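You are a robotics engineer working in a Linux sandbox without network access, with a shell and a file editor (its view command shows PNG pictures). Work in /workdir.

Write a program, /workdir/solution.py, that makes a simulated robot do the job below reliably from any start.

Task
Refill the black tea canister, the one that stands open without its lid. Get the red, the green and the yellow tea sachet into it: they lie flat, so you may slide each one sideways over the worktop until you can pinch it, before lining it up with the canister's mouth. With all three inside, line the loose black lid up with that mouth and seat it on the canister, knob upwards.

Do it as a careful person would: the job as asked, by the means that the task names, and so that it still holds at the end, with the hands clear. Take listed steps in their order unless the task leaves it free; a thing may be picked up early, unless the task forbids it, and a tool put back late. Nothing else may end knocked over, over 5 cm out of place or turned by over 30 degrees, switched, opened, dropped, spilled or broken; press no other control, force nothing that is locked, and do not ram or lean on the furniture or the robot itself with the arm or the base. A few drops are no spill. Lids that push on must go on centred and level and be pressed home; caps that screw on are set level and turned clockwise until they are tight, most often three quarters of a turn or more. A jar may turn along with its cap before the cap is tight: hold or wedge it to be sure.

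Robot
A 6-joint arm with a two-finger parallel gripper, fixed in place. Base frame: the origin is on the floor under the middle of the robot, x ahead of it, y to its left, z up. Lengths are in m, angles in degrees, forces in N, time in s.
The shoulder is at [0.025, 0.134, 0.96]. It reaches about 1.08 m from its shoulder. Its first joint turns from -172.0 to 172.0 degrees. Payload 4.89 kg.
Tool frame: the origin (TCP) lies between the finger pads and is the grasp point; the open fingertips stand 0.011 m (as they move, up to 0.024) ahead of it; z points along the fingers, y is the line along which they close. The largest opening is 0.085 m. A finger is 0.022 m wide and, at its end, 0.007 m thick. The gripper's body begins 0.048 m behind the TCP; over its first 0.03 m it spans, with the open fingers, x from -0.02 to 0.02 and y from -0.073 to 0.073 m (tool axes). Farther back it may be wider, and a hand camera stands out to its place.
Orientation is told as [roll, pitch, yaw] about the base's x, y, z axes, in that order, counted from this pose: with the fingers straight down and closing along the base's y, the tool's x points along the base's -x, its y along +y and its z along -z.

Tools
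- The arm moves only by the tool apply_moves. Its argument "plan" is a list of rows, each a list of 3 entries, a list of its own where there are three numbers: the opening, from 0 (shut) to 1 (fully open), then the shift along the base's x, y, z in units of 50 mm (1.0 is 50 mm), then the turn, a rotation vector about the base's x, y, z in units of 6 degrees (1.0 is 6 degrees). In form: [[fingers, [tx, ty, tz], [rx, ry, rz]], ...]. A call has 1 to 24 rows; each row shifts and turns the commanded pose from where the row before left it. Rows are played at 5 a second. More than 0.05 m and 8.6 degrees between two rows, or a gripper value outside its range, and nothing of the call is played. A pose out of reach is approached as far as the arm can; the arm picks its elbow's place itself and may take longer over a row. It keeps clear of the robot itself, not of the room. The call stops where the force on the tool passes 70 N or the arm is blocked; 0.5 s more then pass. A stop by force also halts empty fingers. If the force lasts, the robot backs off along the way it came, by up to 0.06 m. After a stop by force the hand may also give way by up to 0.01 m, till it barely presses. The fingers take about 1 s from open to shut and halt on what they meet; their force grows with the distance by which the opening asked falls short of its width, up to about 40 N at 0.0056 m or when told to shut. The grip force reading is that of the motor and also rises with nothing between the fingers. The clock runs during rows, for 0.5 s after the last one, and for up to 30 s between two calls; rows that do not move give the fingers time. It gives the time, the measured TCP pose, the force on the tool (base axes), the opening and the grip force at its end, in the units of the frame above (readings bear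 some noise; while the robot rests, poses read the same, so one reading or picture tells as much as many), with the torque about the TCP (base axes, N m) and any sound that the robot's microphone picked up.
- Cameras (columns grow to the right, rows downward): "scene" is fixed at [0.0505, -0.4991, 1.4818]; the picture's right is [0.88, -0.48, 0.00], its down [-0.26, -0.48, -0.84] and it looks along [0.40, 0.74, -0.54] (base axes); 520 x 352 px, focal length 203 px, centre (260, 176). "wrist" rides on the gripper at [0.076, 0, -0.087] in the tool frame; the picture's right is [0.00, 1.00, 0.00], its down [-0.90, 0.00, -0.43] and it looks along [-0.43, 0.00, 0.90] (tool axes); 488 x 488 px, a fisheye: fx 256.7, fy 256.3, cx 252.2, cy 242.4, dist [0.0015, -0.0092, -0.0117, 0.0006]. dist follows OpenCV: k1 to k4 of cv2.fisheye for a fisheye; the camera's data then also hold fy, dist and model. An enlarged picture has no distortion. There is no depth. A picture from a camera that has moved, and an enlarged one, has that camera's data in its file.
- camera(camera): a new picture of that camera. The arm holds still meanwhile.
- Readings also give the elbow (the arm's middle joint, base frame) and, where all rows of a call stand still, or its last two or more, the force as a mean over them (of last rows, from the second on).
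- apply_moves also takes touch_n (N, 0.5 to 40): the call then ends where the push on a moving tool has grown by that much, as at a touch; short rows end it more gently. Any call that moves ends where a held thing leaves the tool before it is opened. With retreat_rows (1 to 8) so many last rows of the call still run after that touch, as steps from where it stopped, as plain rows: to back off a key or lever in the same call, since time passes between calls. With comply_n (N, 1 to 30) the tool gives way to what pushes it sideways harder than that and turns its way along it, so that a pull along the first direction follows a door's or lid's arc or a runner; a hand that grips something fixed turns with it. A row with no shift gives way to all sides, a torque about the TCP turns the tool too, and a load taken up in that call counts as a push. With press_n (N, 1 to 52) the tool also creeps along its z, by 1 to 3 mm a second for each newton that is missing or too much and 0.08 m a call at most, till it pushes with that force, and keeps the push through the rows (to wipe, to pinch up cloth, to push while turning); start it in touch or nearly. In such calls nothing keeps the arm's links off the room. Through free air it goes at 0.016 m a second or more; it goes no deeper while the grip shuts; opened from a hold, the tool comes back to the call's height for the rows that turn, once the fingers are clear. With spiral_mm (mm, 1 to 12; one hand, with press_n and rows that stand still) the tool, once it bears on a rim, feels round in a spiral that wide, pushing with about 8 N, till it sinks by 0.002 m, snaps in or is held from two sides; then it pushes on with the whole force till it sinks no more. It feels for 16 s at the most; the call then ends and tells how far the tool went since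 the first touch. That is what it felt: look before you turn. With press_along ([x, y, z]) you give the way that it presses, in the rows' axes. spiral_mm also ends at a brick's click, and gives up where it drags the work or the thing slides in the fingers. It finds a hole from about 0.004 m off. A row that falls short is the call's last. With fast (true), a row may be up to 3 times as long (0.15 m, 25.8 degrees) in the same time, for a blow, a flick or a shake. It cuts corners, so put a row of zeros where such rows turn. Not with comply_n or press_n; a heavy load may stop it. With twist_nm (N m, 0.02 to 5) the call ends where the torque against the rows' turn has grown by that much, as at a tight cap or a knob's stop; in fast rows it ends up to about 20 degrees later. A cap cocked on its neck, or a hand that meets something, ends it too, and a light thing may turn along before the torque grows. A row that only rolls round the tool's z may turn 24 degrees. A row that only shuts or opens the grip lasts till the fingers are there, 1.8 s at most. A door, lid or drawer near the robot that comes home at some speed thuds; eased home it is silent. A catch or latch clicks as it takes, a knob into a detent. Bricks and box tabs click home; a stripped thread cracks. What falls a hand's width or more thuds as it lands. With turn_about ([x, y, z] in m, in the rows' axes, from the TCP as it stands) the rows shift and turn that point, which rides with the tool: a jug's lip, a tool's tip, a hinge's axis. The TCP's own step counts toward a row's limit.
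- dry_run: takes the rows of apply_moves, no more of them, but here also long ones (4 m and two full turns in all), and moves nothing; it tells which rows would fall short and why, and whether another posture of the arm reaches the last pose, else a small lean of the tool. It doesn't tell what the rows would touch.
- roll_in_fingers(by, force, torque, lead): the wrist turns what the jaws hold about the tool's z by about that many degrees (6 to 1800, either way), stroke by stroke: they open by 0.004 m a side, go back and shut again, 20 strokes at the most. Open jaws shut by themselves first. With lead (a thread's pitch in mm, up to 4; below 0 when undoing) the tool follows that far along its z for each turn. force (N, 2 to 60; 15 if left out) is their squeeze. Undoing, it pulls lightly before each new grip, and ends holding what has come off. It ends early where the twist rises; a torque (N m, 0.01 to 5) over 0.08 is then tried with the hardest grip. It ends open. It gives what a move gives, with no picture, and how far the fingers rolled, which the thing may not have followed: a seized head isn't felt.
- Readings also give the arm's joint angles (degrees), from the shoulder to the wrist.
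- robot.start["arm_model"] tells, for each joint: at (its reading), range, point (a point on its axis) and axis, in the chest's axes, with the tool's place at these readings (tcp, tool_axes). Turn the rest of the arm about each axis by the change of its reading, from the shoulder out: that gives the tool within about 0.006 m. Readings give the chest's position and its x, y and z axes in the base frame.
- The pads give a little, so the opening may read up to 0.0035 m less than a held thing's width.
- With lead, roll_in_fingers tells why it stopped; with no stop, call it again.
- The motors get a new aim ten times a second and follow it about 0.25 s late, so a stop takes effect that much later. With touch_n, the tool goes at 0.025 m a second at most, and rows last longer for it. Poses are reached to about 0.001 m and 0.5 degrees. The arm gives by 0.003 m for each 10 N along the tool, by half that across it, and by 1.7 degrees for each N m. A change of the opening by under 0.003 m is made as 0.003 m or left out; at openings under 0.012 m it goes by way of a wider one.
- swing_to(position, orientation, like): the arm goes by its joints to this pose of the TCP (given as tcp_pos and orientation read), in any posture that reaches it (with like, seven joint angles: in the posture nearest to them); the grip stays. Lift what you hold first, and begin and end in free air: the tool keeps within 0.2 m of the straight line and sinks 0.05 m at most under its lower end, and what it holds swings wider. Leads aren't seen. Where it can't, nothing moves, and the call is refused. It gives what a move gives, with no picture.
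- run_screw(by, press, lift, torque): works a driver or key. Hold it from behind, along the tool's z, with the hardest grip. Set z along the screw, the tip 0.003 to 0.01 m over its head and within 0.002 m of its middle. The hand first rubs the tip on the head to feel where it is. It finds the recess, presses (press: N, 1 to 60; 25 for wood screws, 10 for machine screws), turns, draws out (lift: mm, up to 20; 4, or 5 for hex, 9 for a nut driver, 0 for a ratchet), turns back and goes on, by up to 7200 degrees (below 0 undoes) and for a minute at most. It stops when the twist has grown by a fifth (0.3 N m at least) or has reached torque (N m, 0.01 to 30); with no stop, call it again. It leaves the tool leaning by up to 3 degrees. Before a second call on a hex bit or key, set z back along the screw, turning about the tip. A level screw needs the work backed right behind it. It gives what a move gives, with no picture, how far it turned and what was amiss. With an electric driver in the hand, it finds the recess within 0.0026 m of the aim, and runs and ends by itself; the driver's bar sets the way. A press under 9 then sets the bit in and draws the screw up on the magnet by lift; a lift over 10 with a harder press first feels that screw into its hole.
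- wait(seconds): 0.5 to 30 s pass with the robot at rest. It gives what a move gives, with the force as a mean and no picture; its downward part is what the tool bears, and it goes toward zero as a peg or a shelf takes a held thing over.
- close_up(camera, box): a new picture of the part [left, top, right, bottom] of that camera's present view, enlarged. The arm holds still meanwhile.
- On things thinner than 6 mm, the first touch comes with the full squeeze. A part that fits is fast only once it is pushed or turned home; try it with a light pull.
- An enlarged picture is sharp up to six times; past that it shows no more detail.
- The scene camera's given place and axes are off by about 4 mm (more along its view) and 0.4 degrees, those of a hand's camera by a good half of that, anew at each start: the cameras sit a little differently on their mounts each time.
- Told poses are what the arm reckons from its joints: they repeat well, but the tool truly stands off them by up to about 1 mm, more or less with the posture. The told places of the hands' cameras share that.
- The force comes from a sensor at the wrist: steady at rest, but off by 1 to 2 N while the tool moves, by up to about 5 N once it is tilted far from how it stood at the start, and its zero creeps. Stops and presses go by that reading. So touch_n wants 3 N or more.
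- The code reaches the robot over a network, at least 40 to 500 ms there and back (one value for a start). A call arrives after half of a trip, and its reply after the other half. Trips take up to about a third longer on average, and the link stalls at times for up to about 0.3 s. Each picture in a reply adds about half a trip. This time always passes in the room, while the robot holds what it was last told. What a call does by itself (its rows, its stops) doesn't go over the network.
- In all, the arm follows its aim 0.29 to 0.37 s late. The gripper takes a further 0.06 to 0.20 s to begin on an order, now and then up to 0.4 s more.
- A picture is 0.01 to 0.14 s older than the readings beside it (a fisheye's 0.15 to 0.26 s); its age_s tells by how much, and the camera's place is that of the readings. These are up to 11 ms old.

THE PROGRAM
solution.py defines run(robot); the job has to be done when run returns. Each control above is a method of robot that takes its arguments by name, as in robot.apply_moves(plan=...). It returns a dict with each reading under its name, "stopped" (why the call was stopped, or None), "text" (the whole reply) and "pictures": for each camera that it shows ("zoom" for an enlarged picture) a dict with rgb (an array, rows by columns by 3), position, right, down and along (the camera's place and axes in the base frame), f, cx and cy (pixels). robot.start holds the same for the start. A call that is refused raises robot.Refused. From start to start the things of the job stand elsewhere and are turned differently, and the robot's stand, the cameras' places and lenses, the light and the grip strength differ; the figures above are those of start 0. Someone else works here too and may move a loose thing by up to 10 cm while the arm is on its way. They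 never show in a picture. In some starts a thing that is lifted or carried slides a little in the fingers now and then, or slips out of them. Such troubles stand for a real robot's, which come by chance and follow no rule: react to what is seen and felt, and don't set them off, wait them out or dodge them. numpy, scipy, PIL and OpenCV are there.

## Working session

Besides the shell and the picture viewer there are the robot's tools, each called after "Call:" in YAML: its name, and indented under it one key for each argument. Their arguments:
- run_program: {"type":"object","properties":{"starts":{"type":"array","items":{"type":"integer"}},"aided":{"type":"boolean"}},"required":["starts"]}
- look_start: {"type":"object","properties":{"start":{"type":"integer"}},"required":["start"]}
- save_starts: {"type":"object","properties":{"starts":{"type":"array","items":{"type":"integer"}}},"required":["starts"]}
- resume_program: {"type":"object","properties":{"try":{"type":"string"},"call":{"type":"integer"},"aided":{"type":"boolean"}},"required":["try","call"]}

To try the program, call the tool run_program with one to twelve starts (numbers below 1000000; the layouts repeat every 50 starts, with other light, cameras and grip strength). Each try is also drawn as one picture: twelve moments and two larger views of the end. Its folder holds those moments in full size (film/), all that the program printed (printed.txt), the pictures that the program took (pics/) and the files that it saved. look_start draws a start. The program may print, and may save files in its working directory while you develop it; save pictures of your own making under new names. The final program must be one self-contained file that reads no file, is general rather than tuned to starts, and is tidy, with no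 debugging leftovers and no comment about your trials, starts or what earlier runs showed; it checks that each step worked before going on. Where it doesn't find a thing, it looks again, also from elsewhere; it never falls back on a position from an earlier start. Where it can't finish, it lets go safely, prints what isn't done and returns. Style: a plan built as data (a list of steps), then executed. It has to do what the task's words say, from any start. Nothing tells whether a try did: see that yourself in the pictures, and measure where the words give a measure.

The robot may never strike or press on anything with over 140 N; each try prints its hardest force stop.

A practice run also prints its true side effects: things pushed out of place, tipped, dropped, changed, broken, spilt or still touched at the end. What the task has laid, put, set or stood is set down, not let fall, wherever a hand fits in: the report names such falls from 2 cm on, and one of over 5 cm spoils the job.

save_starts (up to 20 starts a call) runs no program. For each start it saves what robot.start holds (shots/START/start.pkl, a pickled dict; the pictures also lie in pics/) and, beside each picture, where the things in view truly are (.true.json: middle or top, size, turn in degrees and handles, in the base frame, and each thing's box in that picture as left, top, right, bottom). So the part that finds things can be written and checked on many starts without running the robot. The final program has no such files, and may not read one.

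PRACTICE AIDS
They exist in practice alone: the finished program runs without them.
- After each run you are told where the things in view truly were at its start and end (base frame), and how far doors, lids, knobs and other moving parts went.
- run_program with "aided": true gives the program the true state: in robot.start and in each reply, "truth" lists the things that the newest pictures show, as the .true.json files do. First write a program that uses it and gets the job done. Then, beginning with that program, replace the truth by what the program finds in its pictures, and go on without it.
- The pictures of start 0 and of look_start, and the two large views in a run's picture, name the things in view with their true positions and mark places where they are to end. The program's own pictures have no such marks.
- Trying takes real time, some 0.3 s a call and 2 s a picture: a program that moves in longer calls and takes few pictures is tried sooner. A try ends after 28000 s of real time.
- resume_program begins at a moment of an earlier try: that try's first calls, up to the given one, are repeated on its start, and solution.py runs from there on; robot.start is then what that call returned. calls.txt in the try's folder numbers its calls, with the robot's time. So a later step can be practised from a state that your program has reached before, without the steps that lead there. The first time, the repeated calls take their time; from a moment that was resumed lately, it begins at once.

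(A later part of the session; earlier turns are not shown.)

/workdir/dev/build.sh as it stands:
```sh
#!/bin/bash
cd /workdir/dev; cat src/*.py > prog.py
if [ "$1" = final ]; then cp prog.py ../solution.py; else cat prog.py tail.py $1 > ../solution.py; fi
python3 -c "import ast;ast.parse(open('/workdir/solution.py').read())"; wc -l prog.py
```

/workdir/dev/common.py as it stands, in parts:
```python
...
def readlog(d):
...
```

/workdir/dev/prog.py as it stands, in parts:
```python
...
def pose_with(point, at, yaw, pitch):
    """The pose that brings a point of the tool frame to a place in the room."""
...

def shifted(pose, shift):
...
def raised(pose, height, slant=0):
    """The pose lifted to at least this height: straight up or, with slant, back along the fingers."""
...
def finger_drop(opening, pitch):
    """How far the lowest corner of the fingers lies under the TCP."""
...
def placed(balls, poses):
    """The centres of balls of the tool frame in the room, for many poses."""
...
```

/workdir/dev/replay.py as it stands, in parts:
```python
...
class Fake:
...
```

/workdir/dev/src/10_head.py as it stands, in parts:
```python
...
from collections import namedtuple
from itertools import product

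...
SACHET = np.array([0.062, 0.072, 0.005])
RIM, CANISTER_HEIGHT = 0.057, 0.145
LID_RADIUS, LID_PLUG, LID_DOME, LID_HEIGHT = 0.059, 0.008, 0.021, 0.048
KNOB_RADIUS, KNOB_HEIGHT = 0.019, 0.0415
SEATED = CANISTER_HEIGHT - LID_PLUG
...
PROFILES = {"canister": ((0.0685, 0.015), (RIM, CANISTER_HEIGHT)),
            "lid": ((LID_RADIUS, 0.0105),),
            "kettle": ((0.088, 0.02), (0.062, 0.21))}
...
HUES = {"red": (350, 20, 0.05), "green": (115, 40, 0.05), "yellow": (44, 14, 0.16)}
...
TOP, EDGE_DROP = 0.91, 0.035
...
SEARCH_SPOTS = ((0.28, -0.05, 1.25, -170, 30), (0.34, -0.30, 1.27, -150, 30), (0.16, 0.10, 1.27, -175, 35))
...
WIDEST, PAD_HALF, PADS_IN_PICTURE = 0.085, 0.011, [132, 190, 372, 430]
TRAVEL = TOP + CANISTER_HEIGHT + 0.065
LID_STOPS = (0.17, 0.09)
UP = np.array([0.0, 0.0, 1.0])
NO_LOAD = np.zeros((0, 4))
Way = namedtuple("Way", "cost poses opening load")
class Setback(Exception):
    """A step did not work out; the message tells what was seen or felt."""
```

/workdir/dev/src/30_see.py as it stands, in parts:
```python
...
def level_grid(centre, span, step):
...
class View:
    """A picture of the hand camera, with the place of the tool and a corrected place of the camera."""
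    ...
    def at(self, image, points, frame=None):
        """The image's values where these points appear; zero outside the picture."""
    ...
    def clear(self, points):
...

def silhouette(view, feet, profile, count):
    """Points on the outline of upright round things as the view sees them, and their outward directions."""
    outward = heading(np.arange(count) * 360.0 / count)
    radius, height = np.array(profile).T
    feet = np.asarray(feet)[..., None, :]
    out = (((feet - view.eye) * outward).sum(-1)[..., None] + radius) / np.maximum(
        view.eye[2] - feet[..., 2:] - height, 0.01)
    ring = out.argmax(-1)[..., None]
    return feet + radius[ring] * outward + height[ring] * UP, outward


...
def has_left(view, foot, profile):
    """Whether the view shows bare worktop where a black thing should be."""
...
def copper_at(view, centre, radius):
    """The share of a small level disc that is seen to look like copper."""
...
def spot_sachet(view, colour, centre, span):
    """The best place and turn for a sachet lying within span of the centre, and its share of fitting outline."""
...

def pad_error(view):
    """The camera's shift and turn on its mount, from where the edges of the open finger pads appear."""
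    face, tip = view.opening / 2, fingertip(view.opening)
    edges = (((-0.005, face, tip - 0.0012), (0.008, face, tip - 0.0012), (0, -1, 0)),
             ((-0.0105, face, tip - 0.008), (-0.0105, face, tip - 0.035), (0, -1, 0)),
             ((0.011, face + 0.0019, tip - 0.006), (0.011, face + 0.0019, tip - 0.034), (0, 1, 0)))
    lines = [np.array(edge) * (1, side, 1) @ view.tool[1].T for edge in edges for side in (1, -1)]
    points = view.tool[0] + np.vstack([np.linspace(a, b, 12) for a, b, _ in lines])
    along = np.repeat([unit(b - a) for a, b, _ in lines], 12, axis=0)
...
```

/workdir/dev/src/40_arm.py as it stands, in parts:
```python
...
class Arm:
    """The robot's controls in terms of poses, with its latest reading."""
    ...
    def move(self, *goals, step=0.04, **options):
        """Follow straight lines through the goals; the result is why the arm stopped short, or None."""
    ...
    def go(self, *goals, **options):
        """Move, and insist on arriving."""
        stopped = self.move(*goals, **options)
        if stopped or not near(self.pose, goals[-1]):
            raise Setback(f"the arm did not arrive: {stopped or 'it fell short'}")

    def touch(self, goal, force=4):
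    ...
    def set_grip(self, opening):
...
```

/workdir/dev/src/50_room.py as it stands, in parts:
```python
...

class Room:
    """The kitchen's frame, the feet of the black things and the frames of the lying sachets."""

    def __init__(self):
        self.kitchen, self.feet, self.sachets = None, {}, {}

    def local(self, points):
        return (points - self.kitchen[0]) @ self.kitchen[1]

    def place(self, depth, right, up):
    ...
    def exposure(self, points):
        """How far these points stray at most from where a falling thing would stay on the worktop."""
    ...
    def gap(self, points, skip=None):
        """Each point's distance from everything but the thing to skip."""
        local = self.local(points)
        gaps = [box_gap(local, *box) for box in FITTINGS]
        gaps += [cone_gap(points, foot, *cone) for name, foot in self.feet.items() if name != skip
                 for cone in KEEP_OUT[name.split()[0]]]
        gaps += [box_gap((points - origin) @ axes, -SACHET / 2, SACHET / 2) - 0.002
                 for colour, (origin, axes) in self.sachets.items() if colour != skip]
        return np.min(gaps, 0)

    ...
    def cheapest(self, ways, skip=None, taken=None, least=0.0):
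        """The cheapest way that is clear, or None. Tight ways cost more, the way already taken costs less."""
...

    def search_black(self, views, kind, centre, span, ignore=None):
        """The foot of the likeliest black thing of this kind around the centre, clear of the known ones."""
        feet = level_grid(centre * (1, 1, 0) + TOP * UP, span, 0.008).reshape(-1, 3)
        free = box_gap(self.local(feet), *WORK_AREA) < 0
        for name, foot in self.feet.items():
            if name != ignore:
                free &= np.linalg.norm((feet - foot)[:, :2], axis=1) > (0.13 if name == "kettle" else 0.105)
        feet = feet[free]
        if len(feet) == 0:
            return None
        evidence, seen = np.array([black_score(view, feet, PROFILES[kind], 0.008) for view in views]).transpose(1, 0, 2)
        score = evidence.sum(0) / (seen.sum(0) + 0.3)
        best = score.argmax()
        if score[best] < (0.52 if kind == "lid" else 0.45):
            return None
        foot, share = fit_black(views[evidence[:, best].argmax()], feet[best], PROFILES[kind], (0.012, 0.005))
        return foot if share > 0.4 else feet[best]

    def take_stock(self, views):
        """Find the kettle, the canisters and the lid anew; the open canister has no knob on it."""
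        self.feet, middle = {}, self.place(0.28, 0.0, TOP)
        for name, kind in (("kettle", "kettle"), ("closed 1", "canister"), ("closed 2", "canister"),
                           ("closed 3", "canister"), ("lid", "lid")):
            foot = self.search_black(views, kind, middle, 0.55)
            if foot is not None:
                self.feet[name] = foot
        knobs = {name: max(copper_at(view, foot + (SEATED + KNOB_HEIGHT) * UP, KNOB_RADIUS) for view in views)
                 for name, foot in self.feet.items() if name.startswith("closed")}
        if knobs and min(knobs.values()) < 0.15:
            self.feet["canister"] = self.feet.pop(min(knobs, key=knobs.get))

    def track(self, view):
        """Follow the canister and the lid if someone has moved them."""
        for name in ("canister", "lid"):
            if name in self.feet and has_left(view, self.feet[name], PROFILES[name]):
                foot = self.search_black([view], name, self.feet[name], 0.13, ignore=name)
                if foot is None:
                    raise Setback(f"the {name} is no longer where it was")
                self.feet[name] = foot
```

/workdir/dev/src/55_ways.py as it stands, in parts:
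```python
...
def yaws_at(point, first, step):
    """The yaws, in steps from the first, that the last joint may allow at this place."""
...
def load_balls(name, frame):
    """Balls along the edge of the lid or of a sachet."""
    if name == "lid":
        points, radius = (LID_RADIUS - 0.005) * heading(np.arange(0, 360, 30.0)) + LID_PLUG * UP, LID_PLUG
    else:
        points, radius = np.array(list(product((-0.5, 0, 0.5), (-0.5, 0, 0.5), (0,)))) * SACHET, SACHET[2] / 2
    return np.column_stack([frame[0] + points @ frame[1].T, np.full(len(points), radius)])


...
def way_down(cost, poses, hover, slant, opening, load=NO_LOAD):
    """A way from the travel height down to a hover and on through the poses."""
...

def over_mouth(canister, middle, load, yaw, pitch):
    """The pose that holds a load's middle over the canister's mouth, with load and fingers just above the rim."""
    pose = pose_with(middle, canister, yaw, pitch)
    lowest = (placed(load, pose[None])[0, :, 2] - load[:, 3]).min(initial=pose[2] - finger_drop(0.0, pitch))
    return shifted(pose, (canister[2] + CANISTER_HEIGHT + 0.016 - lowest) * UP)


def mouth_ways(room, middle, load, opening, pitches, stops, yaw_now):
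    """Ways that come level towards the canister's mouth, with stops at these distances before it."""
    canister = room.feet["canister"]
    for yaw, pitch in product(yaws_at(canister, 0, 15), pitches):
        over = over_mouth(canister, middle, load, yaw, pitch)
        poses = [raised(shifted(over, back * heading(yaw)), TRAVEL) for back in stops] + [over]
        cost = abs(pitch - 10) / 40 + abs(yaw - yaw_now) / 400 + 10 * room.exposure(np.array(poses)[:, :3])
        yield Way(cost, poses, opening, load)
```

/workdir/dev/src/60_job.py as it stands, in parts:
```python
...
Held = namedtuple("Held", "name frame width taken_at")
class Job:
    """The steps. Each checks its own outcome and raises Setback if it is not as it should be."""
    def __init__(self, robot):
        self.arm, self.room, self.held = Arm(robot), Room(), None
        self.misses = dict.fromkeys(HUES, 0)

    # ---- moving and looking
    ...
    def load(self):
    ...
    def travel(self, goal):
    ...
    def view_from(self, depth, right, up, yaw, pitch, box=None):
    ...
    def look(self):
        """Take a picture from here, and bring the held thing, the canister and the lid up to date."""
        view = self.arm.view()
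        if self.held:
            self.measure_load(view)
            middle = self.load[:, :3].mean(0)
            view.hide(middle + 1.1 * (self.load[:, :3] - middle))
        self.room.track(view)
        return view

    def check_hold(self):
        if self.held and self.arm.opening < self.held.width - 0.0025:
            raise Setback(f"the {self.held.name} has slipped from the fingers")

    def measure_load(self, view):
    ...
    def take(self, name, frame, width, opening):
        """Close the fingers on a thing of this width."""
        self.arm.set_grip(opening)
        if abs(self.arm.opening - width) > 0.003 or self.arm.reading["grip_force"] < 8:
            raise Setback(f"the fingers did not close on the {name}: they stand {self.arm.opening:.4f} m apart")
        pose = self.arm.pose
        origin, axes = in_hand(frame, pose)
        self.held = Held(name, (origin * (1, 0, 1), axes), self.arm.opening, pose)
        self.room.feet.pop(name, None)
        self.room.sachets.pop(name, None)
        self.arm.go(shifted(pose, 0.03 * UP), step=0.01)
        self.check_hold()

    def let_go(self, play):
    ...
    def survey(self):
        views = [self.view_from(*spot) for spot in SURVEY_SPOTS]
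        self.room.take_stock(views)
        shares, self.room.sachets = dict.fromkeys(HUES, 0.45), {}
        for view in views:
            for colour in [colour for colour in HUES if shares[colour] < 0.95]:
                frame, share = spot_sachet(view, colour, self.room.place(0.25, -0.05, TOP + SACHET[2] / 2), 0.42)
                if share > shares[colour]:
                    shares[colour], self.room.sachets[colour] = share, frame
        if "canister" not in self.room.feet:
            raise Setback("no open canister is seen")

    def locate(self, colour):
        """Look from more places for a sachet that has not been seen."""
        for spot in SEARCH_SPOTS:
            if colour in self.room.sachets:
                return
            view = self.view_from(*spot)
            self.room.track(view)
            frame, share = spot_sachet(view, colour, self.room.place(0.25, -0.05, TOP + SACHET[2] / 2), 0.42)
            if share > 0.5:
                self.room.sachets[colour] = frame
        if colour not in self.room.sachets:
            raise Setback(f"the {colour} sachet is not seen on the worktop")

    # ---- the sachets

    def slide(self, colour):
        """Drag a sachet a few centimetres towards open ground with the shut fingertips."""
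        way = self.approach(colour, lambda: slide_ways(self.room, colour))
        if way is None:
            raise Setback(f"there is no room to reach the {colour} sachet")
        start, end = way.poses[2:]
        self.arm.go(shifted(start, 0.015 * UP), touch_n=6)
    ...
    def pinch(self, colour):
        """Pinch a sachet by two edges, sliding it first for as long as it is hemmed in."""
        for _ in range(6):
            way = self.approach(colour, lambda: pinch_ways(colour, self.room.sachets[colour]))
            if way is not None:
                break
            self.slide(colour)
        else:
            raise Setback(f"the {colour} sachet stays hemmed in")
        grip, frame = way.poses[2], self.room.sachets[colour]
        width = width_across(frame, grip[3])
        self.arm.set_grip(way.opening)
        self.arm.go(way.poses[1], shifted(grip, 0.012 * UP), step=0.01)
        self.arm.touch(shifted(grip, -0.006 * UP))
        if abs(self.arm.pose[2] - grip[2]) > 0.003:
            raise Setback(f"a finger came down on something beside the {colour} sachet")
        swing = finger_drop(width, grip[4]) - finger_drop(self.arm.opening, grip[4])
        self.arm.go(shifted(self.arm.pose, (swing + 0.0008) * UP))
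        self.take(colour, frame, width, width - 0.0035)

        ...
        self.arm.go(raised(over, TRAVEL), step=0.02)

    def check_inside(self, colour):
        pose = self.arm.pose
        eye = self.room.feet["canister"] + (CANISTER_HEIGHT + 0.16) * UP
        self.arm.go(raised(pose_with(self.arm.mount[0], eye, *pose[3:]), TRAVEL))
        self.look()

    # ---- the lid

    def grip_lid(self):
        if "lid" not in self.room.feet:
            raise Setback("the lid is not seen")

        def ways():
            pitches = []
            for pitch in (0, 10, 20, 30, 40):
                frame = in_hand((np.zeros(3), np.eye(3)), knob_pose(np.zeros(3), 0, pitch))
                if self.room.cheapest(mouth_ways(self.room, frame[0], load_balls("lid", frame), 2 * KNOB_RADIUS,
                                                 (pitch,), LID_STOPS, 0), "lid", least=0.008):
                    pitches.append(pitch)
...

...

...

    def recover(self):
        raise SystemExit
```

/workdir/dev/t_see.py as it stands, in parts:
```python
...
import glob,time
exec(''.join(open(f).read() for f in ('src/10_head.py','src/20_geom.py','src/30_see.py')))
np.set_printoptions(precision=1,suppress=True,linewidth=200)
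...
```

View /workdir/dev/a.png

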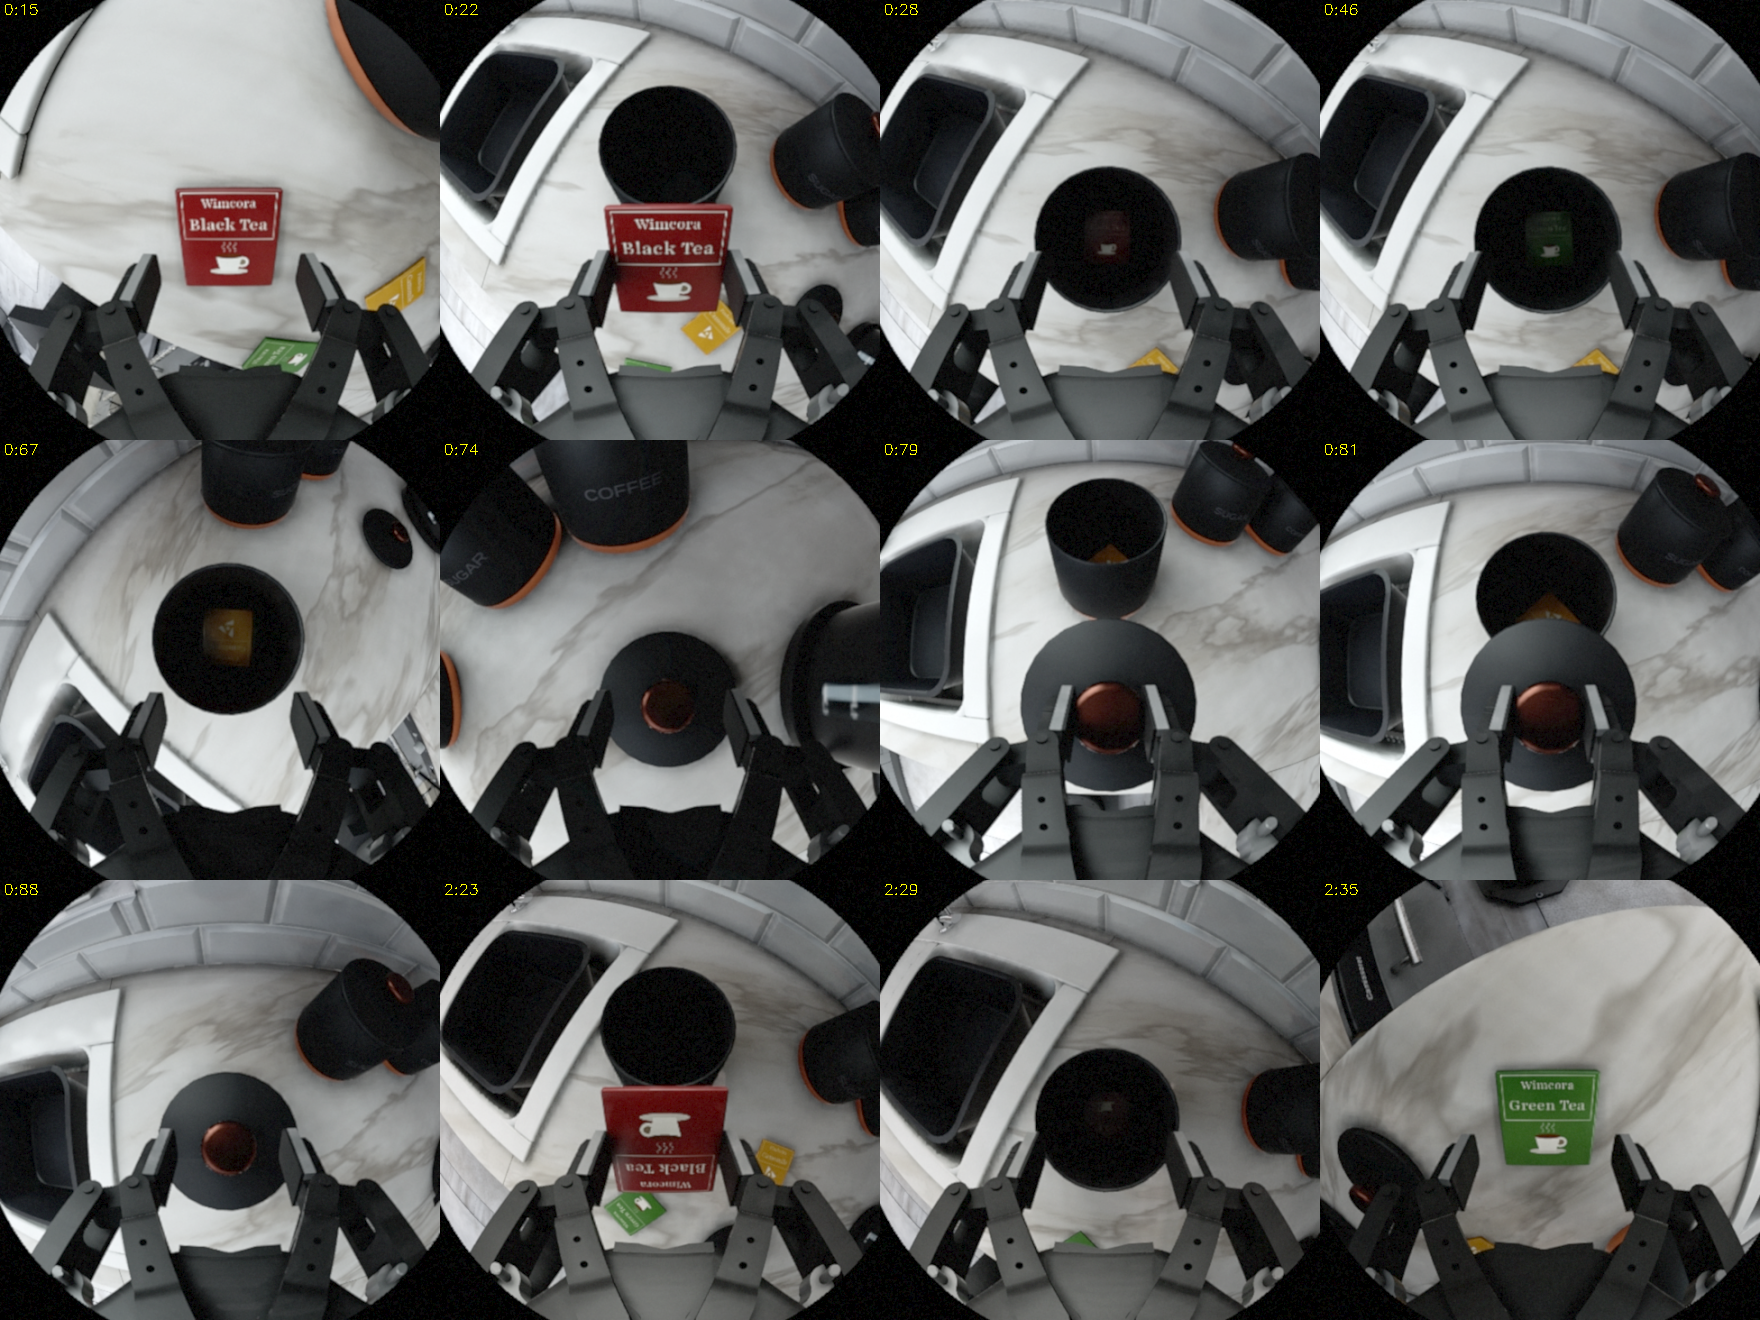

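```bash
cd /workdir/dev; python3 - <<'E'
s=open('src/40_arm.py').read()
s=s.replace('''        """Move, and insist on arriving."""
        stopped = self.move(*goals, **options)
''','''        """Move, and insist on arriving."""
        stopped = self.move(*goals, **options)
        if not stopped and np.linalg.norm(self.pose[:3] - goals[-1][:3]) > 0.0015:
            stopped = self.move(goals[-1], **options)
''')
open('src/40_arm.py','w').write(s)

s=open('src/30_see.py').read()
s=s.replace('''def pad_error(''','''def glow_inside(view, foot, colour):
    """How strongly a colour shows on the dark floor of the canister, in grey levels."""
    floor = level_grid(foot + 0.015 * UP, 0.06, 0.004).reshape(-1, 3)
    floor = floor[np.linalg.norm((floor - foot)[:, :2], axis=1) < 0.05]
    red, green, blue = cv2.GaussianBlur(view.data["rgb"].astype(np.float32), (0, 0), 4).transpose(2, 0, 1)
    glow = {"red": red - 2 * green + blue, "green": green - red,
            "yellow": np.minimum(2 * (green - blue), red - green)}[colour]
    return (view.at(glow, floor) * view.clear(floor)).max()


def pad_error(''')
open('src/30_see.py','w').write(s)

s=open('src/50_room.py').read()
a=s.index('    def take_stock')
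s=s[:a]+'''    def take_stock(self, views):
        """Find the kettle, the canisters and the lid anew. The open canister is the one without a knob."""
        known, self.feet, middle = self.feet.get("canister"), {}, self.place(0.28, 0.0, TOP)
        for name in ("kettle", "closed 1", "closed 2", "closed 3", "lid"):
            foot = self.search_black(views, name, middle, 0.55)
            if foot is not None:
                self.feet[name] = foot
        knobs = {name: max(copper_at(view, foot + (SEATED + KNOB_HEIGHT) * UP, KNOB_RADIUS) for view in views)
                 for name, foot in self.feet.items() if name.startswith("closed")}
        if known is not None:
            knobs = {name: knob for name, knob in knobs.items() if np.linalg.norm(self.feet[name] - known) < 0.125}
        name = min(knobs, key=knobs.get, default=None)
        if name is None or known is None and knobs[name] > 0.15:
            self.feet.update({} if known is None else {"canister": known})
            raise Setback("no open canister is seen")
        self.feet["canister"] = self.feet.pop(name)
        if "lid" not in self.feet and knobs[name] > 0.1:
            self.feet["lid"] = self.feet["canister"] + SEATED * UP

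    def track(self, view):
        """Follow the canisters and the lid if someone has moved them."""
        for name, foot in self.feet.items():
            if name != "kettle" and has_left(view, foot, PROFILES[kind(name)]):
                foot = self.search_black([view], name, foot, 0.13)
                if foot is None:
                    raise Setback(f"the {name} is no longer where it was")
                self.feet[name] = foot

    def search_sachet(self, view, colour):
        return spot_sachet(view, colour, self.place(0.25, -0.05, TOP + SACHET[2] / 2), 0.42)


'''
s=s.replace('''    def search_black(self, views, kind, centre, span, ignore=None):
        """The foot of the likeliest black thing of this kind around the centre, clear of the known ones."""
''','''    def search_black(self, views, name, centre, span):
        """The likeliest foot of a black thing around the centre, clear of the other ones; or None."""
        profile = PROFILES[kind(name)]
''').replace('''        for name, foot in self.feet.items():
            if name != ignore:
                free &= np.linalg.norm((feet - foot)[:, :2], axis=1) > (0.13 if name == "kettle" else 0.105)
''','''        for other, foot in self.feet.items():
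            if other != name:
                free &= np.linalg.norm((feet - foot)[:, :2], axis=1) > (0.13 if other == "kettle" else 0.105)
''').replace("PROFILES[kind], ","profile, ").replace('if kind == "lid"','if name == "lid"').replace("KEEP_OUT[name.split()[0]]","KEEP_OUT[kind(name)]")
s=s.replace('''class Room:''','''def kind(name):
    return name.split()[0]


class Room:''')
open('src/50_room.py','w').write(s)

s=open('src/10_head.py').read()
s=s.replace('''            "lid": ((LID_RADIUS, 0.0105),),''','''            "closed": ((0.0685, 0.015), (LID_RADIUS, CANISTER_HEIGHT + 0.003)),
            "lid": ((LID_RADIUS, 0.0105),),''')
open('src/10_head.py','w').write(s)

s=open('src/55_ways.py').read()
s=s.replace('''def over_mouth(canister, middle, load, yaw, pitch):
    """The pose that holds a load's middle over the canister's mouth, with load and fingers just above the rim."""
    pose = pose_with(middle, canister, yaw, pitch)
    lowest = (placed(load, pose[None])[0, :, 2] - load[:, 3]).min(initial=pose[2] - finger_drop(0.0, pitch))
    return shifted(pose, (canister[2] + CANISTER_HEIGHT + 0.016 - lowest) * UP)
''','''def holding_over(point, middle, load, yaw, pitch):
    """The pose that holds a load's middle over a point, with load and fingers just above it."""
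    pose = pose_with(middle, point, yaw, pitch)
    lowest = (placed(load, pose[None])[0, :, 2] - load[:, 3]).min(initial=pose[2] - finger_drop(0.0, pitch))
    return shifted(pose, (point[2] + 0.016 - lowest) * UP)
''').replace("over = over_mouth(canister, middle, load, yaw, pitch)","over = holding_over(canister + CANISTER_HEIGHT * UP, middle, load, yaw, pitch)")
s+='''def set_down_ways(room, middle, load, opening, taken_at):
    """Ways to set a load down as it was taken, on free worktop near where it came from."""
    for spot, slant in product(level_grid(taken_at[:3] * (1, 1, 0) + TOP * UP, 0.15, 0.05).reshape(-1, 3), (0, 1)):
        cost = 10 * np.linalg.norm(spot - taken_at[:3]) + 50 * room.exposure(spot)
        yield way_down(cost, [holding_over(spot, middle, load, *taken_at[3:])], 0.02, slant, opening, load)


'''
s=s.replace("\n\n\ndef set_down_ways","\n\n\ndef set_down_ways")
open('src/55_ways.py','w').write(s)

s=open('src/60_job.py').read()
s=s.replace('''        self.misses = dict.fromkeys(HUES, 0)
''','''        self.pinches, self.inside, self.second_go = dict.fromkeys(HUES, 0), set(), False
''')
s=s.replace('''        if self.held and self.arm.opening < self.held.width - 0.0025:
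            raise Setback(f"the {self.held.name} has slipped from the fingers")
''','''        if self.held and self.arm.opening < self.held.width - 0.002:
            name, self.held = self.held.name, None
            raise Setback(f"the {name} has slipped from the fingers")
''')
s=s.replace('''        if abs(self.arm.opening - width) > 0.003 or self.arm.reading["grip_force"] < 8:
''','''        if not width - 0.0025 < self.arm.opening < width + 0.003:
''')
s=s.replace('''        self.held = Held(name, (origin * (1, 0, 1), axes), self.arm.opening, pose)
''','''        self.held, self.second_go = Held(name, (origin * (1, 0, 1), axes), self.arm.opening, pose), False
''')
s=s.replace('''            for colour in [colour for colour in HUES if shares[colour] < 0.95]:
                frame, share = spot_sachet(view, colour, self.room.place(0.25, -0.05, TOP + SACHET[2] / 2), 0.42)
''','''            for colour in [colour for colour in HUES if shares[colour] < 0.95 and colour not in self.inside]:
                frame, share = self.room.search_sachet(view, colour)
''').replace('''        if "canister" not in self.room.feet:
            raise Setback("no open canister is seen")
''','')
a=s.index('    def locate'); b=s.index('    # ---- the sachets')
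s=s[:a]+'''    def peek(self):
        """Look straight down into the canister."""
        eye = self.room.feet["canister"] + (CANISTER_HEIGHT + 0.17) * UP
        here, ways = self.arm.pose, []
        for yaw, pitch in product(yaws_at(eye, here[3], 15), range(0, 60, 10)):
            pose = pose_with(self.arm.mount[0], eye, yaw, pitch)
            ways.append(Way(np.abs(pose - here)[3:].sum() / 100, [pose, pose], self.arm.opening, NO_LOAD))
        way = self.room.cheapest(ways)
        if way is None:
            raise Setback("the camera cannot be brought over the canister")
        self.travel(way.poses[0])
        return self.look()

    def locate(self, colour):
        """Look from more places for a sachet that has not been seen, and at last in the canister itself."""
        for spot in SEARCH_SPOTS:
            if self.held or colour in self.room.sachets:
                return
            view = self.view_from(*spot)
            self.room.track(view)
            frame, share = self.room.search_sachet(view, colour)
            if share > 0.5:
                self.room.sachets[colour] = frame
        if colour not in self.room.sachets:
            if glow_inside(self.peek(), self.room.feet["canister"], colour) < GLOW:
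                raise Setback(f"the {colour} sachet is seen neither on the worktop nor in the canister")
            self.inside.add(colour)

'''+s[b:]
s=s.replace('''        """Pinch a sachet by two edges, sliding it first for as long as it is hemmed in."""
''','''        """Pinch a sachet by two edges, sliding it first if it is hemmed in or has proved hard to take."""
        if self.held:
            return
        self.pinches[colour] += 1
        if self.pinches[colour] % 3 == 0:
            self.slide(colour)
''')
a=s.index('    def check_inside'); b=s.index('    # ---- the lid')
s=s[:a]+'''    def check_inside(self, colour):
        view = self.peek()
        print("glow", colour, [round(float(glow_inside(view, self.room.feet["canister"], c)), 1) for c in HUES])
        if glow_inside(view, self.room.feet["canister"], colour) < GLOW:
            self.survey()
            if colour in self.room.sachets:
                raise Setback(f"the {colour} sachet lies outside the canister")
        self.inside.add(colour)

'''+s[b:]
s=s.replace('''        if "lid" not in self.room.feet:
''','''        if self.held:
            return
        if "lid" not in self.room.feet:
''')
a=s.index('    def recover')
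s=s[:a]+'''    # ---- after a setback

    def set_down(self):
        way = self.room.cheapest(set_down_ways(self.room, self.held.frame[0], self.load, WIDEST, self.held.taken_at))
        if way is not None:
            self.travel(way.poses[0])
            self.arm.go(way.poses[1], touch_n=6)
        self.arm.move(np.append((*self.arm.pose[:2], TOP), self.arm.pose[3:]), step=0.005, touch_n=4)
        self.let_go(0.01)

    def free_hand(self):
        """Set down what is held, and loosen the fingers from whatever else they may have caught."""
        with suppress(Setback):
            self.check_hold()
        if self.held:
            self.set_down()
        elif self.arm.opening > self.arm.grip + 0.001:
            self.let_go(0.01)
        self.arm.go(shifted(self.arm.pose, 0.03 * UP * (self.arm.pose[2] < TRAVEL)), step=0.01)

    def recover(self):
        """Give a thing that is still held a second go; else free the hand and take stock again."""
        with suppress(Setback):
            self.check_hold()
        if self.held and not self.second_go:
            self.second_go = True
            self.arm.go(shifted(self.arm.pose, 0.03 * UP), step=0.01)
        elif self.room.feet:
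            self.free_hand()
            self.travel(raised(self.arm.pose, TRAVEL))
            self.arm.set_grip(WIDEST)
            self.survey()


'''
open('src/60_job.py','w').write(s)
s=open('src/10_head.py').read()
s=s.replace("from itertools","from contextlib import suppress\nfrom itertools").replace("LID_STOPS =","GLOW = 1.0\nLID_STOPS =")
open('src/10_head.py','w').write(s)
E
cat > src/70_run.py <<'E'
# ---------------------------------------------------------------- the plan

Task = namedtuple("Task", "goal steps arguments needs")

SURVEY = Task("the worktop is surveyed", [Job.find_kitchen, Job.calibrate, Job.survey], (), [])
SACHETS = [Task(f"the {colour} sachet is in the canister",
                [Job.locate, Job.pinch, Job.line_up_sachet, Job.let_in, Job.check_inside], (colour,), [SURVEY])
           for colour in ("red", "green", "yellow")]
PLAN = [SURVEY, *SACHETS,
        Task("the lid is seated", [Job.grip_lid, Job.line_up_lid, Job.seat_lid, Job.press_home], (), SACHETS),
        Task("the hand is clear", [Job.withdraw], (), [SURVEY])]
ATTEMPTS = 6


def carry_out(job, task):
    """Run a task's steps, starting over after each setback; the result tells whether it is done."""
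    for attempt in range(ATTEMPTS):
        try:
            if attempt:
                job.recover()
            for step in task.steps:
                if not job.inside.intersection(task.arguments):
                    step(job, *task.arguments)
            return True
        except Setback as setback:
            print(f"Setback: {setback}.")
    with suppress(Setback):
        job.free_hand()
    return False


def run(robot):
    job, done = Job(robot), []
    for task in PLAN:
        if all(need in done for need in task.needs) and carry_out(job, task):
            done.append(task)
        print(f"{'Done' if task in done else 'NOT DONE'}: {task.goal}.")
E
./build.sh; cat > t7.py <<'E'
exec(open('replay.py').read().split("if __name__")[0])
for d,ix in (('011_start0',(28,46,67)),('011_start2',(29,))):
    L=readlog(d); arm=Arm(Fake(L))
    for i in ix:
        v=View(L[i][2]['pictures']['wrist'],L[i-1][2],arm.mount,arm.error); f=np.array([t for t in L[i][2]['truth'] if t['name']=='tea canister'][0]['centre']); f[2]=TOP
        print(d,i,[round(float(glow_inside(v,f,c)),1) for c in HUES])
for d in ['010_start%d'%k for k in (2,3,6,19,22,27,29,32)]:
    L=readlog(d); arm=Arm(Fake(L)); i=len(L)-2
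    v=View(L[i][2]['pictures']['wrist'],L[i-1][2],arm.mount,arm.error); f=np.array([t for t in L[i][2]['truth'] if t['name']=='tea canister'][0]['centre']); f[2]=TOP
    print(d,'empty',[round(float(glow_inside(v,f,c)),1) for c in HUES])
E
python3 t7.py
```

```text
1172 prog.py
011_start0 28 [5.4, 0.1, 3.3]
011_start0 46 [0.2, 5.4, 0.0]
011_start0 67 [2.7, 0.1, 13.1]
011_start2 29 [1.8, 0.1, 1.4]
010_start2 empty [0.3, 0.1, 0.1]
010_start3 empty [0.9, 0.6, 0.2]
010_start6 empty [0.3, 0.0, 0.2]
010_start19 empty [1.0, 1.2, 0.1]
010_start22 empty [0.3, 0.2, 0.1]
010_start27 empty [1.1, 1.0, 0.1]
010_start29 empty [0.3, 0.7, 0.0]
010_start32 empty [0.3, 0.5, 0.1]
```

Call:
run_program:
  starts: [10,29,27,18,13,1,32,31]
  aided: true

```text
start 10: the program ran to its end; ended at 274 s after 109 calls; force stops 0; side effects: none; picture: runs/013_start10/film.png
truly, at the start (base frame, m): black tea sachet middle [0.465, 0.47, 0.912], turned -179.0 degrees; tea canister middle [0.632, 0.4, 0.982], turned -45.0 degrees; green tea sachet middle [0.611, 0.242, 0.912], turned 149.0 degrees; camomile sachet middle [0.724, 0.49, 0.912], turned 129.0 degrees; tea canister lid middle [0.79, 0.263, 0.934], turned -66.0 degrees
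truly, at the end (base frame, m): tea canister middle [0.632, 0.4, 0.982], turned -45.0 degrees; tea canister lid middle [0.633, 0.401, 1.071], turned -52.0 degrees; sugar canister lid middle [0.919, 0.495, 1.071], turned -45.0 degrees; sugar canister middle [0.919, 0.495, 0.982], turned -45.0 degrees; coffee canister lid middle [1.032, 0.396, 1.071], turned -45.0 degrees; kettle switch middle [0.867, 0.113, 0.948], turned to 0.0 degrees (shut 0.0, open 14.0); kettle lid middle [0.972, 0.081, 1.125], turned to -0.0 degrees (shut 0.0, open 82.0)
truly, parts that move: dishwasher program dial turns from 0 (shut) to 240 (open) degrees: -0 at the start, -0 to -0 on the way, -0 at the end; kettle switch turns from 0 (shut) to 14 (open) degrees: 0 at the start, 0 to 0 on the way, 0 at the end; kettle lid turns from 0 (shut) to 82 (open) degrees: -0 at the start, -0 to -0 on the way, -0 at the end
Done: the worktop is surveyed.
glow red [8.3, 0.2, 4.1]
Done: the red sachet is in the canister.
glow green [0.3, 2.6, 1.2]
Done: the green sachet is in the canister.
glow yellow [5.1, 3.0, 13.3]
Done: the yellow sachet is in the canister.
Done: the lid is seated.
Done: the hand is clear.

start 29: the program ran to its end; ended at 106 s after 40 calls; force stops 0; side effects: none; picture: runs/013_start29/film.png
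truly, at the start (base frame, m): black tea sachet middle [0.831, 0.48, 0.912], turned -69.0 degrees; tea canister middle [0.744, 0.584, 0.982], turned -44.0 degrees; green tea sachet middle [0.739, 0.347, 0.912], turned -82.0 degrees; camomile sachet middle [0.775, 0.229, 0.912], turned -93.0 degrees; tea canister lid middle [0.885, 0.13, 0.934], turned -106.0 degrees
truly, at the end (base frame, m): black tea sachet middle [0.831, 0.48, 0.912], turned -69.0 degrees; tea canister middle [0.744, 0.584, 0.982], turned -44.0 degrees; green tea sachet middle [0.739, 0.347, 0.912], turned -82.0 degrees; camomile sachet middle [0.775, 0.229, 0.912], turned -93.0 degrees; tea canister lid middle [0.885, 0.13, 0.934], turned -106.0 degrees; kettle lid middle [1.114, 0.081, 1.125], turned to -0.0 degrees (shut 0.0, open 82.0); kettle switch middle [1.008, 0.113, 0.948], turned to 0.0 degrees (shut 0.0, open 14.0); kettle middle [1.094, 0.062, 1.024], turned -135.0 degrees; kettle base middle [1.116, 0.084, 0.921], turned -135.0 degrees; sugar canister lid middle [1.06, 0.495, 1.071], turned -45.0 degrees; coffee canister lid middle [1.174, 0.396, 1.071], turned -45.0 degrees
truly, parts that move: dishwasher program dial turns from 0 (shut) to 240 (open) degrees: -0 at the start, -0 to -0 on the way, -0 at the end; kettle lid turns from 0 (shut) to 82 (open) degrees: -0 at the start, -0 to -0 on the way, -0 at the end; kettle switch turns from 0 (shut) to 14 (open) degrees: 0 at the start, 0 to 0 on the way, 0 at the end
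Setback: the arm did not arrive: it fell short.
Setback: the arm did not arrive: it fell short.
Setback: the arm did not arrive: it fell short.
Setback: the arm did not arrive: it fell short.
Setback: the arm did not arrive: it fell short.
Setback: the arm did not arrive: it fell short.
NOT DONE: the worktop is surveyed.
NOT DONE: the red sachet is in the canister.
NOT DONE: the green sachet is in the canister.
NOT DONE: the yellow sachet is in the canister.
NOT DONE: the lid is seated.
NOT DONE: the hand is clear.

start 27: the program ran to its end; ended at 397 s after 160 calls; force stops 0; side effects: none; picture: runs/013_start27/film.png
truly, at the start (base frame, m): black tea sachet middle [0.566, 0.331, 0.912], turned 79.0 degrees; tea canister middle [0.772, 0.546, 0.982], turned -45.0 degrees; green tea sachet middle [0.655, 0.603, 0.912], turned -33.0 degrees; camomile sachet middle [0.663, 0.43, 0.912], turned -159.0 degrees; tea canister lid middle [0.889, 0.241, 0.934], turned 45.0 degrees
truly, at the end (base frame, m): tea canister middle [0.768, 0.553, 0.982], turned -57.0 degrees; tea canister lid middle [0.769, 0.553, 1.071], turned -9.0 degrees; sugar canister lid middle [0.99, 0.495, 1.071], turned -45.0 degrees; sugar canister middle [0.99, 0.495, 0.982], turned -45.0 degrees; coffee canister lid middle [1.103, 0.396, 1.071], turned -45.0 degrees; kettle switch middle [0.938, 0.113, 0.948], turned to 0.0 degrees (shut 0.0, open 14.0); kettle lid middle [1.043, 0.081, 1.125], turned to -0.0 degrees (shut 0.0, open 82.0)
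truly, parts that move: dishwasher program dial turns from 0 (shut) to 240 (open) degrees: -0 at the start, -0 to -0 on the way, -0 at the end; kettle switch turns from 0 (shut) to 14 (open) degrees: 0 at the start, 0 to 0 on the way, 0 at the end; kettle lid turns from 0 (shut) to 82 (open) degrees: -0 at the start, -0 to -0 on the way, -0 at the end; dishwasher power button slides from 0 (shut) to 2 (open) mm: -0 at the start, -0 to -0 on the way, -0 at the end; right sink cupboard door turns from 0 (shut) to 95 (open) degrees: 0 at the start, 0 to 0 on the way, 0 at the end
Done: the worktop is surveyed.
glow red [20.9, 0.8, 2.2]
Done: the red sachet is in the canister.
Setback: the arm did not arrive: stopped in row 17: the held thing left the tool; the commanded pose is now the measured one.
glow green [0.8, 18.1, 0.1]
Done: the green sachet is in the canister.
Setback: the arm did not arrive: stopped in row 4: the held thing left the tool; the commanded pose is now the measured one.
glow yellow [2.3, 0.1, 24.9]
Done: the yellow sachet is in the canister.
Setback: the lid sits on the rim.
Done: the lid is seated.
Done: the hand is clear.

start 18: the program ran to its end; ended at 268 s after 108 calls; force stops 0; side effects: none; picture: runs/013_start18/film.png
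truly, at the start (base frame, m): black tea sachet middle [0.578, 0.533, 0.912], turned 46.0 degrees; tea canister middle [0.512, 0.417, 0.982], turned -57.0 degrees; green tea sachet middle [0.622, 0.303, 0.912], turned 98.0 degrees; camomile sachet middle [0.858, 0.396, 0.912], turned 170.0 degrees; tea canister lid middle [0.768, 0.16, 0.934], turned 176.0 degrees
truly, at the end (base frame, m): tea canister middle [0.512, 0.417, 0.982], turned -57.0 degrees; tea canister lid middle [0.512, 0.418, 1.071], turned -123.0 degrees; sugar canister lid middle [0.99, 0.495, 1.071], turned -45.0 degrees; sugar canister middle [0.99, 0.495, 0.982], turned -45.0 degrees; coffee canister lid middle [1.103, 0.396, 1.071], turned -45.0 degrees; kettle switch middle [0.938, 0.112, 0.948], turned to 0.0 degrees (shut 0.0, open 14.0); kettle lid middle [1.043, 0.081, 1.125], turned to -0.0 degrees (shut 0.0, open 82.0)
truly, parts that move: dishwasher program dial turns from 0 (shut) to 240 (open) degrees: -0 at the start, -0 to -0 on the way, -0 at the end; kettle lid turns from 0 (shut) to 82 (open) degrees: -0 at the start, -0 to -0 on the way, -0 at the end; kettle switch turns from 0 (shut) to 14 (open) degrees: 0 at the start, 0 to 0 on the way, 0 at the end; dishwasher power button slides from 0 (shut) to 2 (open) mm: -0 at the start, -0 to -0 on the way, -0 at the end
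Done: the worktop is surveyed.
glow red [16.0, 0.0, 6.3]
Done: the red sachet is in the canister.
glow green [5.6, 14.1, 6.8]
Done: the green sachet is in the canister.
Setback: the arm did not arrive: stopped in row 6: the held thing left the tool; the commanded pose is now the measured one.
Done: the yellow sachet is in the canister.
Done: the lid is seated.
Done: the hand is clear.

start 13: the program ran to its end; ended at 395 s after 152 calls; force stops 0; side effects: none; picture: runs/013_start13/film.png
truly, at the start (base frame, m): black tea sachet middle [0.687, 0.556, 0.912], turned -156.0 degrees; tea canister middle [0.725, 0.386, 0.982], turned -63.0 degrees; green tea sachet middle [0.528, 0.42, 0.912], turned 146.0 degrees; camomile sachet middle [0.826, 0.291, 0.912], turned -45.0 degrees; tea canister lid middle [0.941, 0.362, 0.934], turned -53.0 degrees
truly, at the end (base frame, m): black tea sachet middle [0.725, 0.385, 0.916], turned 120.0 degrees; tea canister middle [0.725, 0.386, 0.982], turned -63.0 degrees; green tea sachet middle [0.726, 0.385, 0.921], turned 151.0 degrees; camomile sachet middle [0.727, 0.385, 0.926], turned -45.0 degrees; tea canister lid middle [0.941, 0.362, 0.934], turned -53.0 degrees; sugar canister lid middle [1.025, 0.531, 1.071], turned -45.0 degrees; sugar canister middle [1.025, 0.531, 0.982], turned -45.0 degrees; coffee canister lid middle [1.138, 0.432, 1.071], turned -45.0 degrees; kettle switch middle [0.973, 0.148, 0.948], turned to 0.0 degrees (shut 0.0, open 14.0); kettle lid middle [1.078, 0.116, 1.125], turned to -0.0 degrees (shut 0.0, open 82.0)
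truly, parts that move: dishwasher program dial turns from 0 (shut) to 240 (open) degrees: -0 at the start, -0 to -0 on the way, -0 at the end; kettle lid turns from 0 (shut) to 82 (open) degrees: -0 at the start, -0 to -0 on the way, -0 at the end; kettle switch turns from 0 (shut) to 14 (open) degrees: 0 at the start, 0 to 0 on the way, 0 at the end; right sink cupboard door turns from 0 (shut) to 95 (open) degrees: 0 at the start, 0 to 0 on the way, 0 at the end
Done: the worktop is surveyed.
Setback: the arm did not arrive: stopped in row 4: the held thing left the tool; the commanded pose is now the measured one.
glow red [11.8, 0.2, 3.2]
Done: the red sachet is in the canister.
glow green [0.6, 13.3, 0.6]
Done: the green sachet is in the canister.
glow yellow [1.7, 0.6, 13.8]
Done: the yellow sachet is in the canister.
Setback: the lid's outline is not clear.
Setback: the lid's outline is not clear.
Setback: the lid's outline is not clear.
Setback: the lid's outline is not clear.
Setback: the lid's outline is not clear.
Setback: the lid's outline is not clear.
NOT DONE: the lid is seated.
Done: the hand is clear.

start 1: the program ran to its end; ended at 296 s after 112 calls; force stops 0; side effects: none; picture: runs/013_start1/film.png
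truly, at the start (base frame, m): black tea sachet middle [0.471, 0.505, 0.912], turned -45.0 degrees; tea canister middle [0.694, 0.502, 0.982], turned 11.0 degrees; green tea sachet middle [0.551, 0.387, 0.912], turned 67.0 degrees; camomile sachet middle [0.809, 0.406, 0.912], turned -133.0 degrees; tea canister lid middle [0.897, 0.293, 0.934], turned -83.0 degrees
truly, at the end (base frame, m): tea canister middle [0.696, 0.498, 0.982], turned 6.0 degrees; tea canister lid middle [0.694, 0.497, 1.071], turned -53.0 degrees; sugar canister lid middle [0.99, 0.566, 1.071], turned -45.0 degrees; sugar canister middle [0.99, 0.566, 0.982], turned -45.0 degrees; coffee canister lid middle [1.103, 0.467, 1.071], turned -45.0 degrees; kettle switch middle [0.938, 0.183, 0.948], turned to 0.0 degrees (shut 0.0, open 14.0); kettle lid middle [1.043, 0.151, 1.125], turned to -0.0 degrees (shut 0.0, open 82.0)
truly, parts that move: dishwasher program dial turns from 0 (shut) to 240 (open) degrees: -0 at the start, -0 to -0 on the way, -0 at the end; kettle lid turns from 0 (shut) to 82 (open) degrees: -0 at the start, -0 to -0 on the way, -0 at the end; kettle switch turns from 0 (shut) to 14 (open) degrees: 0 at the start, 0 to 0 on the way, 0 at the end; right sink cupboard door turns from 0 (shut) to 95 (open) degrees: 0 at the start, 0 to 0 on the way, 0 at the end; dishwasher power button slides from 0 (shut) to 2 (open) mm: -0 at the start, -0 to -0 on the way, -0 at the end
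Done: the worktop is surveyed.
Setback: the red sachet is no longer where it was.
glow red [4.0, 0.1, 1.1]
Done: the red sachet is in the canister.
glow green [0.4, 3.0, 0.3]
Done: the green sachet is in the canister.
glow yellow [2.8, 0.2, 10.4]
Done: the yellow sachet is in the canister.
Done: the lid is seated.
Done: the hand is clear.

start 32: the program ran to its end; ended at 269 s after 96 calls; force stops 0; side effects: none; picture: runs/013_start32/film.png
truly, at the start (base frame, m): black tea sachet middle [0.487, 0.378, 0.912], turned -129.0 degrees; tea canister middle [0.616, 0.451, 0.982], turned -162.0 degrees; green tea sachet middle [0.667, 0.252, 0.912], turned -61.0 degrees; camomile sachet middle [0.914, 0.366, 0.912], turned -56.0 degrees; tea canister lid middle [0.937, 0.208, 0.934], turned -4.0 degrees
truly, at the end (base frame, m): tea canister middle [0.621, 0.448, 0.982], turned -172.0 degrees; tea canister lid middle [0.621, 0.447, 1.071], turned 41.0 degrees; sugar canister lid middle [1.025, 0.46, 1.071], turned -45.0 degrees; sugar canister middle [1.025, 0.46, 0.982], turned -45.0 degrees; coffee canister lid middle [1.138, 0.361, 1.071], turned -45.0 degrees; kettle switch middle [0.973, 0.077, 0.948], turned to 0.0 degrees (shut 0.0, open 14.0); kettle lid middle [1.078, 0.046, 1.125], turned to -0.0 degrees (shut 0.0, open 82.0)
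truly, parts that move: dishwasher program dial turns from 0 (shut) to 240 (open) degrees: -0 at the start, -0 to -0 on the way, -0 at the end; kettle lid turns from 0 (shut) to 82 (open) degrees: -0 at the start, -0 to -0 on the way, -0 at the end; kettle switch turns from 0 (shut) to 14 (open) degrees: 0 at the start, 0 to 0 on the way, 0 at the end; right sink cupboard door turns from 0 (shut) to 95 (open) degrees: 0 at the start, 0 to 0 on the way, 0 at the end
Done: the worktop is surveyed.
glow red [15.4, 0.5, 0.6]
Done: the red sachet is in the canister.
glow green [0.6, 12.9, 0.2]
Done: the green sachet is in the canister.
glow yellow [0.3, 0.2, 18.2]
Done: the yellow sachet is in the canister.
Done: the lid is seated.
Done: the hand is clear.

start 31: the program ran to its end; ended at 496 s after 176 calls; force stops 0; side effects: none; picture: runs/013_start31/film.png
truly, at the start (base frame, m): black tea sachet middle [0.556, 0.391, 0.912], turned -31.0 degrees; tea canister middle [0.772, 0.617, 0.982], turned -45.0 degrees; green tea sachet middle [0.657, 0.538, 0.912], turned 64.0 degrees; camomile sachet middle [0.733, 0.376, 0.912], turned 170.0 degrees; tea canister lid middle [0.836, 0.201, 0.934], turned -158.0 degrees
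truly, at the end (base frame, m): tea canister middle [0.772, 0.617, 0.982], turned -45.0 degrees; tea canister lid middle [0.907, 0.244, 0.934], turned -159.0 degrees; sugar canister lid middle [0.99, 0.566, 1.071], turned -45.0 degrees; sugar canister middle [0.99, 0.566, 0.982], turned -45.0 degrees; coffee canister lid middle [1.103, 0.467, 1.071], turned -45.0 degrees; kettle switch middle [0.938, 0.184, 0.948], turned to 0.0 degrees (shut 0.0, open 14.0); kettle lid middle [1.043, 0.152, 1.125], turned to -0.0 degrees (shut 0.0, open 82.0)
truly, parts that move: dishwasher program dial turns from 0 (shut) to 240 (open) degrees: -0 at the start, -0 to -0 on the way, -0 at the end; kettle switch turns from 0 (shut) to 14 (open) degrees: 0 at the start, 0 to 0 on the way, 0 at the end; kettle lid turns from 0 (shut) to 82 (open) degrees: -0 at the start, -0 to -0 on the way, -0 at the end; dishwasher power button slides from 0 (shut) to 2 (open) mm: -0 at the start, -0 to -0 on the way, -0 at the end
Done: the worktop is surveyed.
Setback: the arm did not arrive: stopped in row 19: the held thing left the tool; the commanded pose is now the measured one.
Setback: a finger came down on something beside the red sachet.
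glow red [2.0, 0.3, 2.0]
Done: the red sachet is in the canister.
glow green [1.1, 1.8, 1.0]
Done: the green sachet is in the canister.
glow yellow [2.4, 0.3, 6.6]
Done: the yellow sachet is in the canister.
Setback: there is no room to reach the lid's knob.
Setback: there is no room to reach the lid's knob.
Setback: there is no room to reach the lid's knob.
Setback: there is no room to reach the lid's knob.
Setback: there is no room to reach the lid's knob.
Setback: there is no room to reach the lid's knob.
NOT DONE: the lid is seated.
Done: the hand is clear.
```

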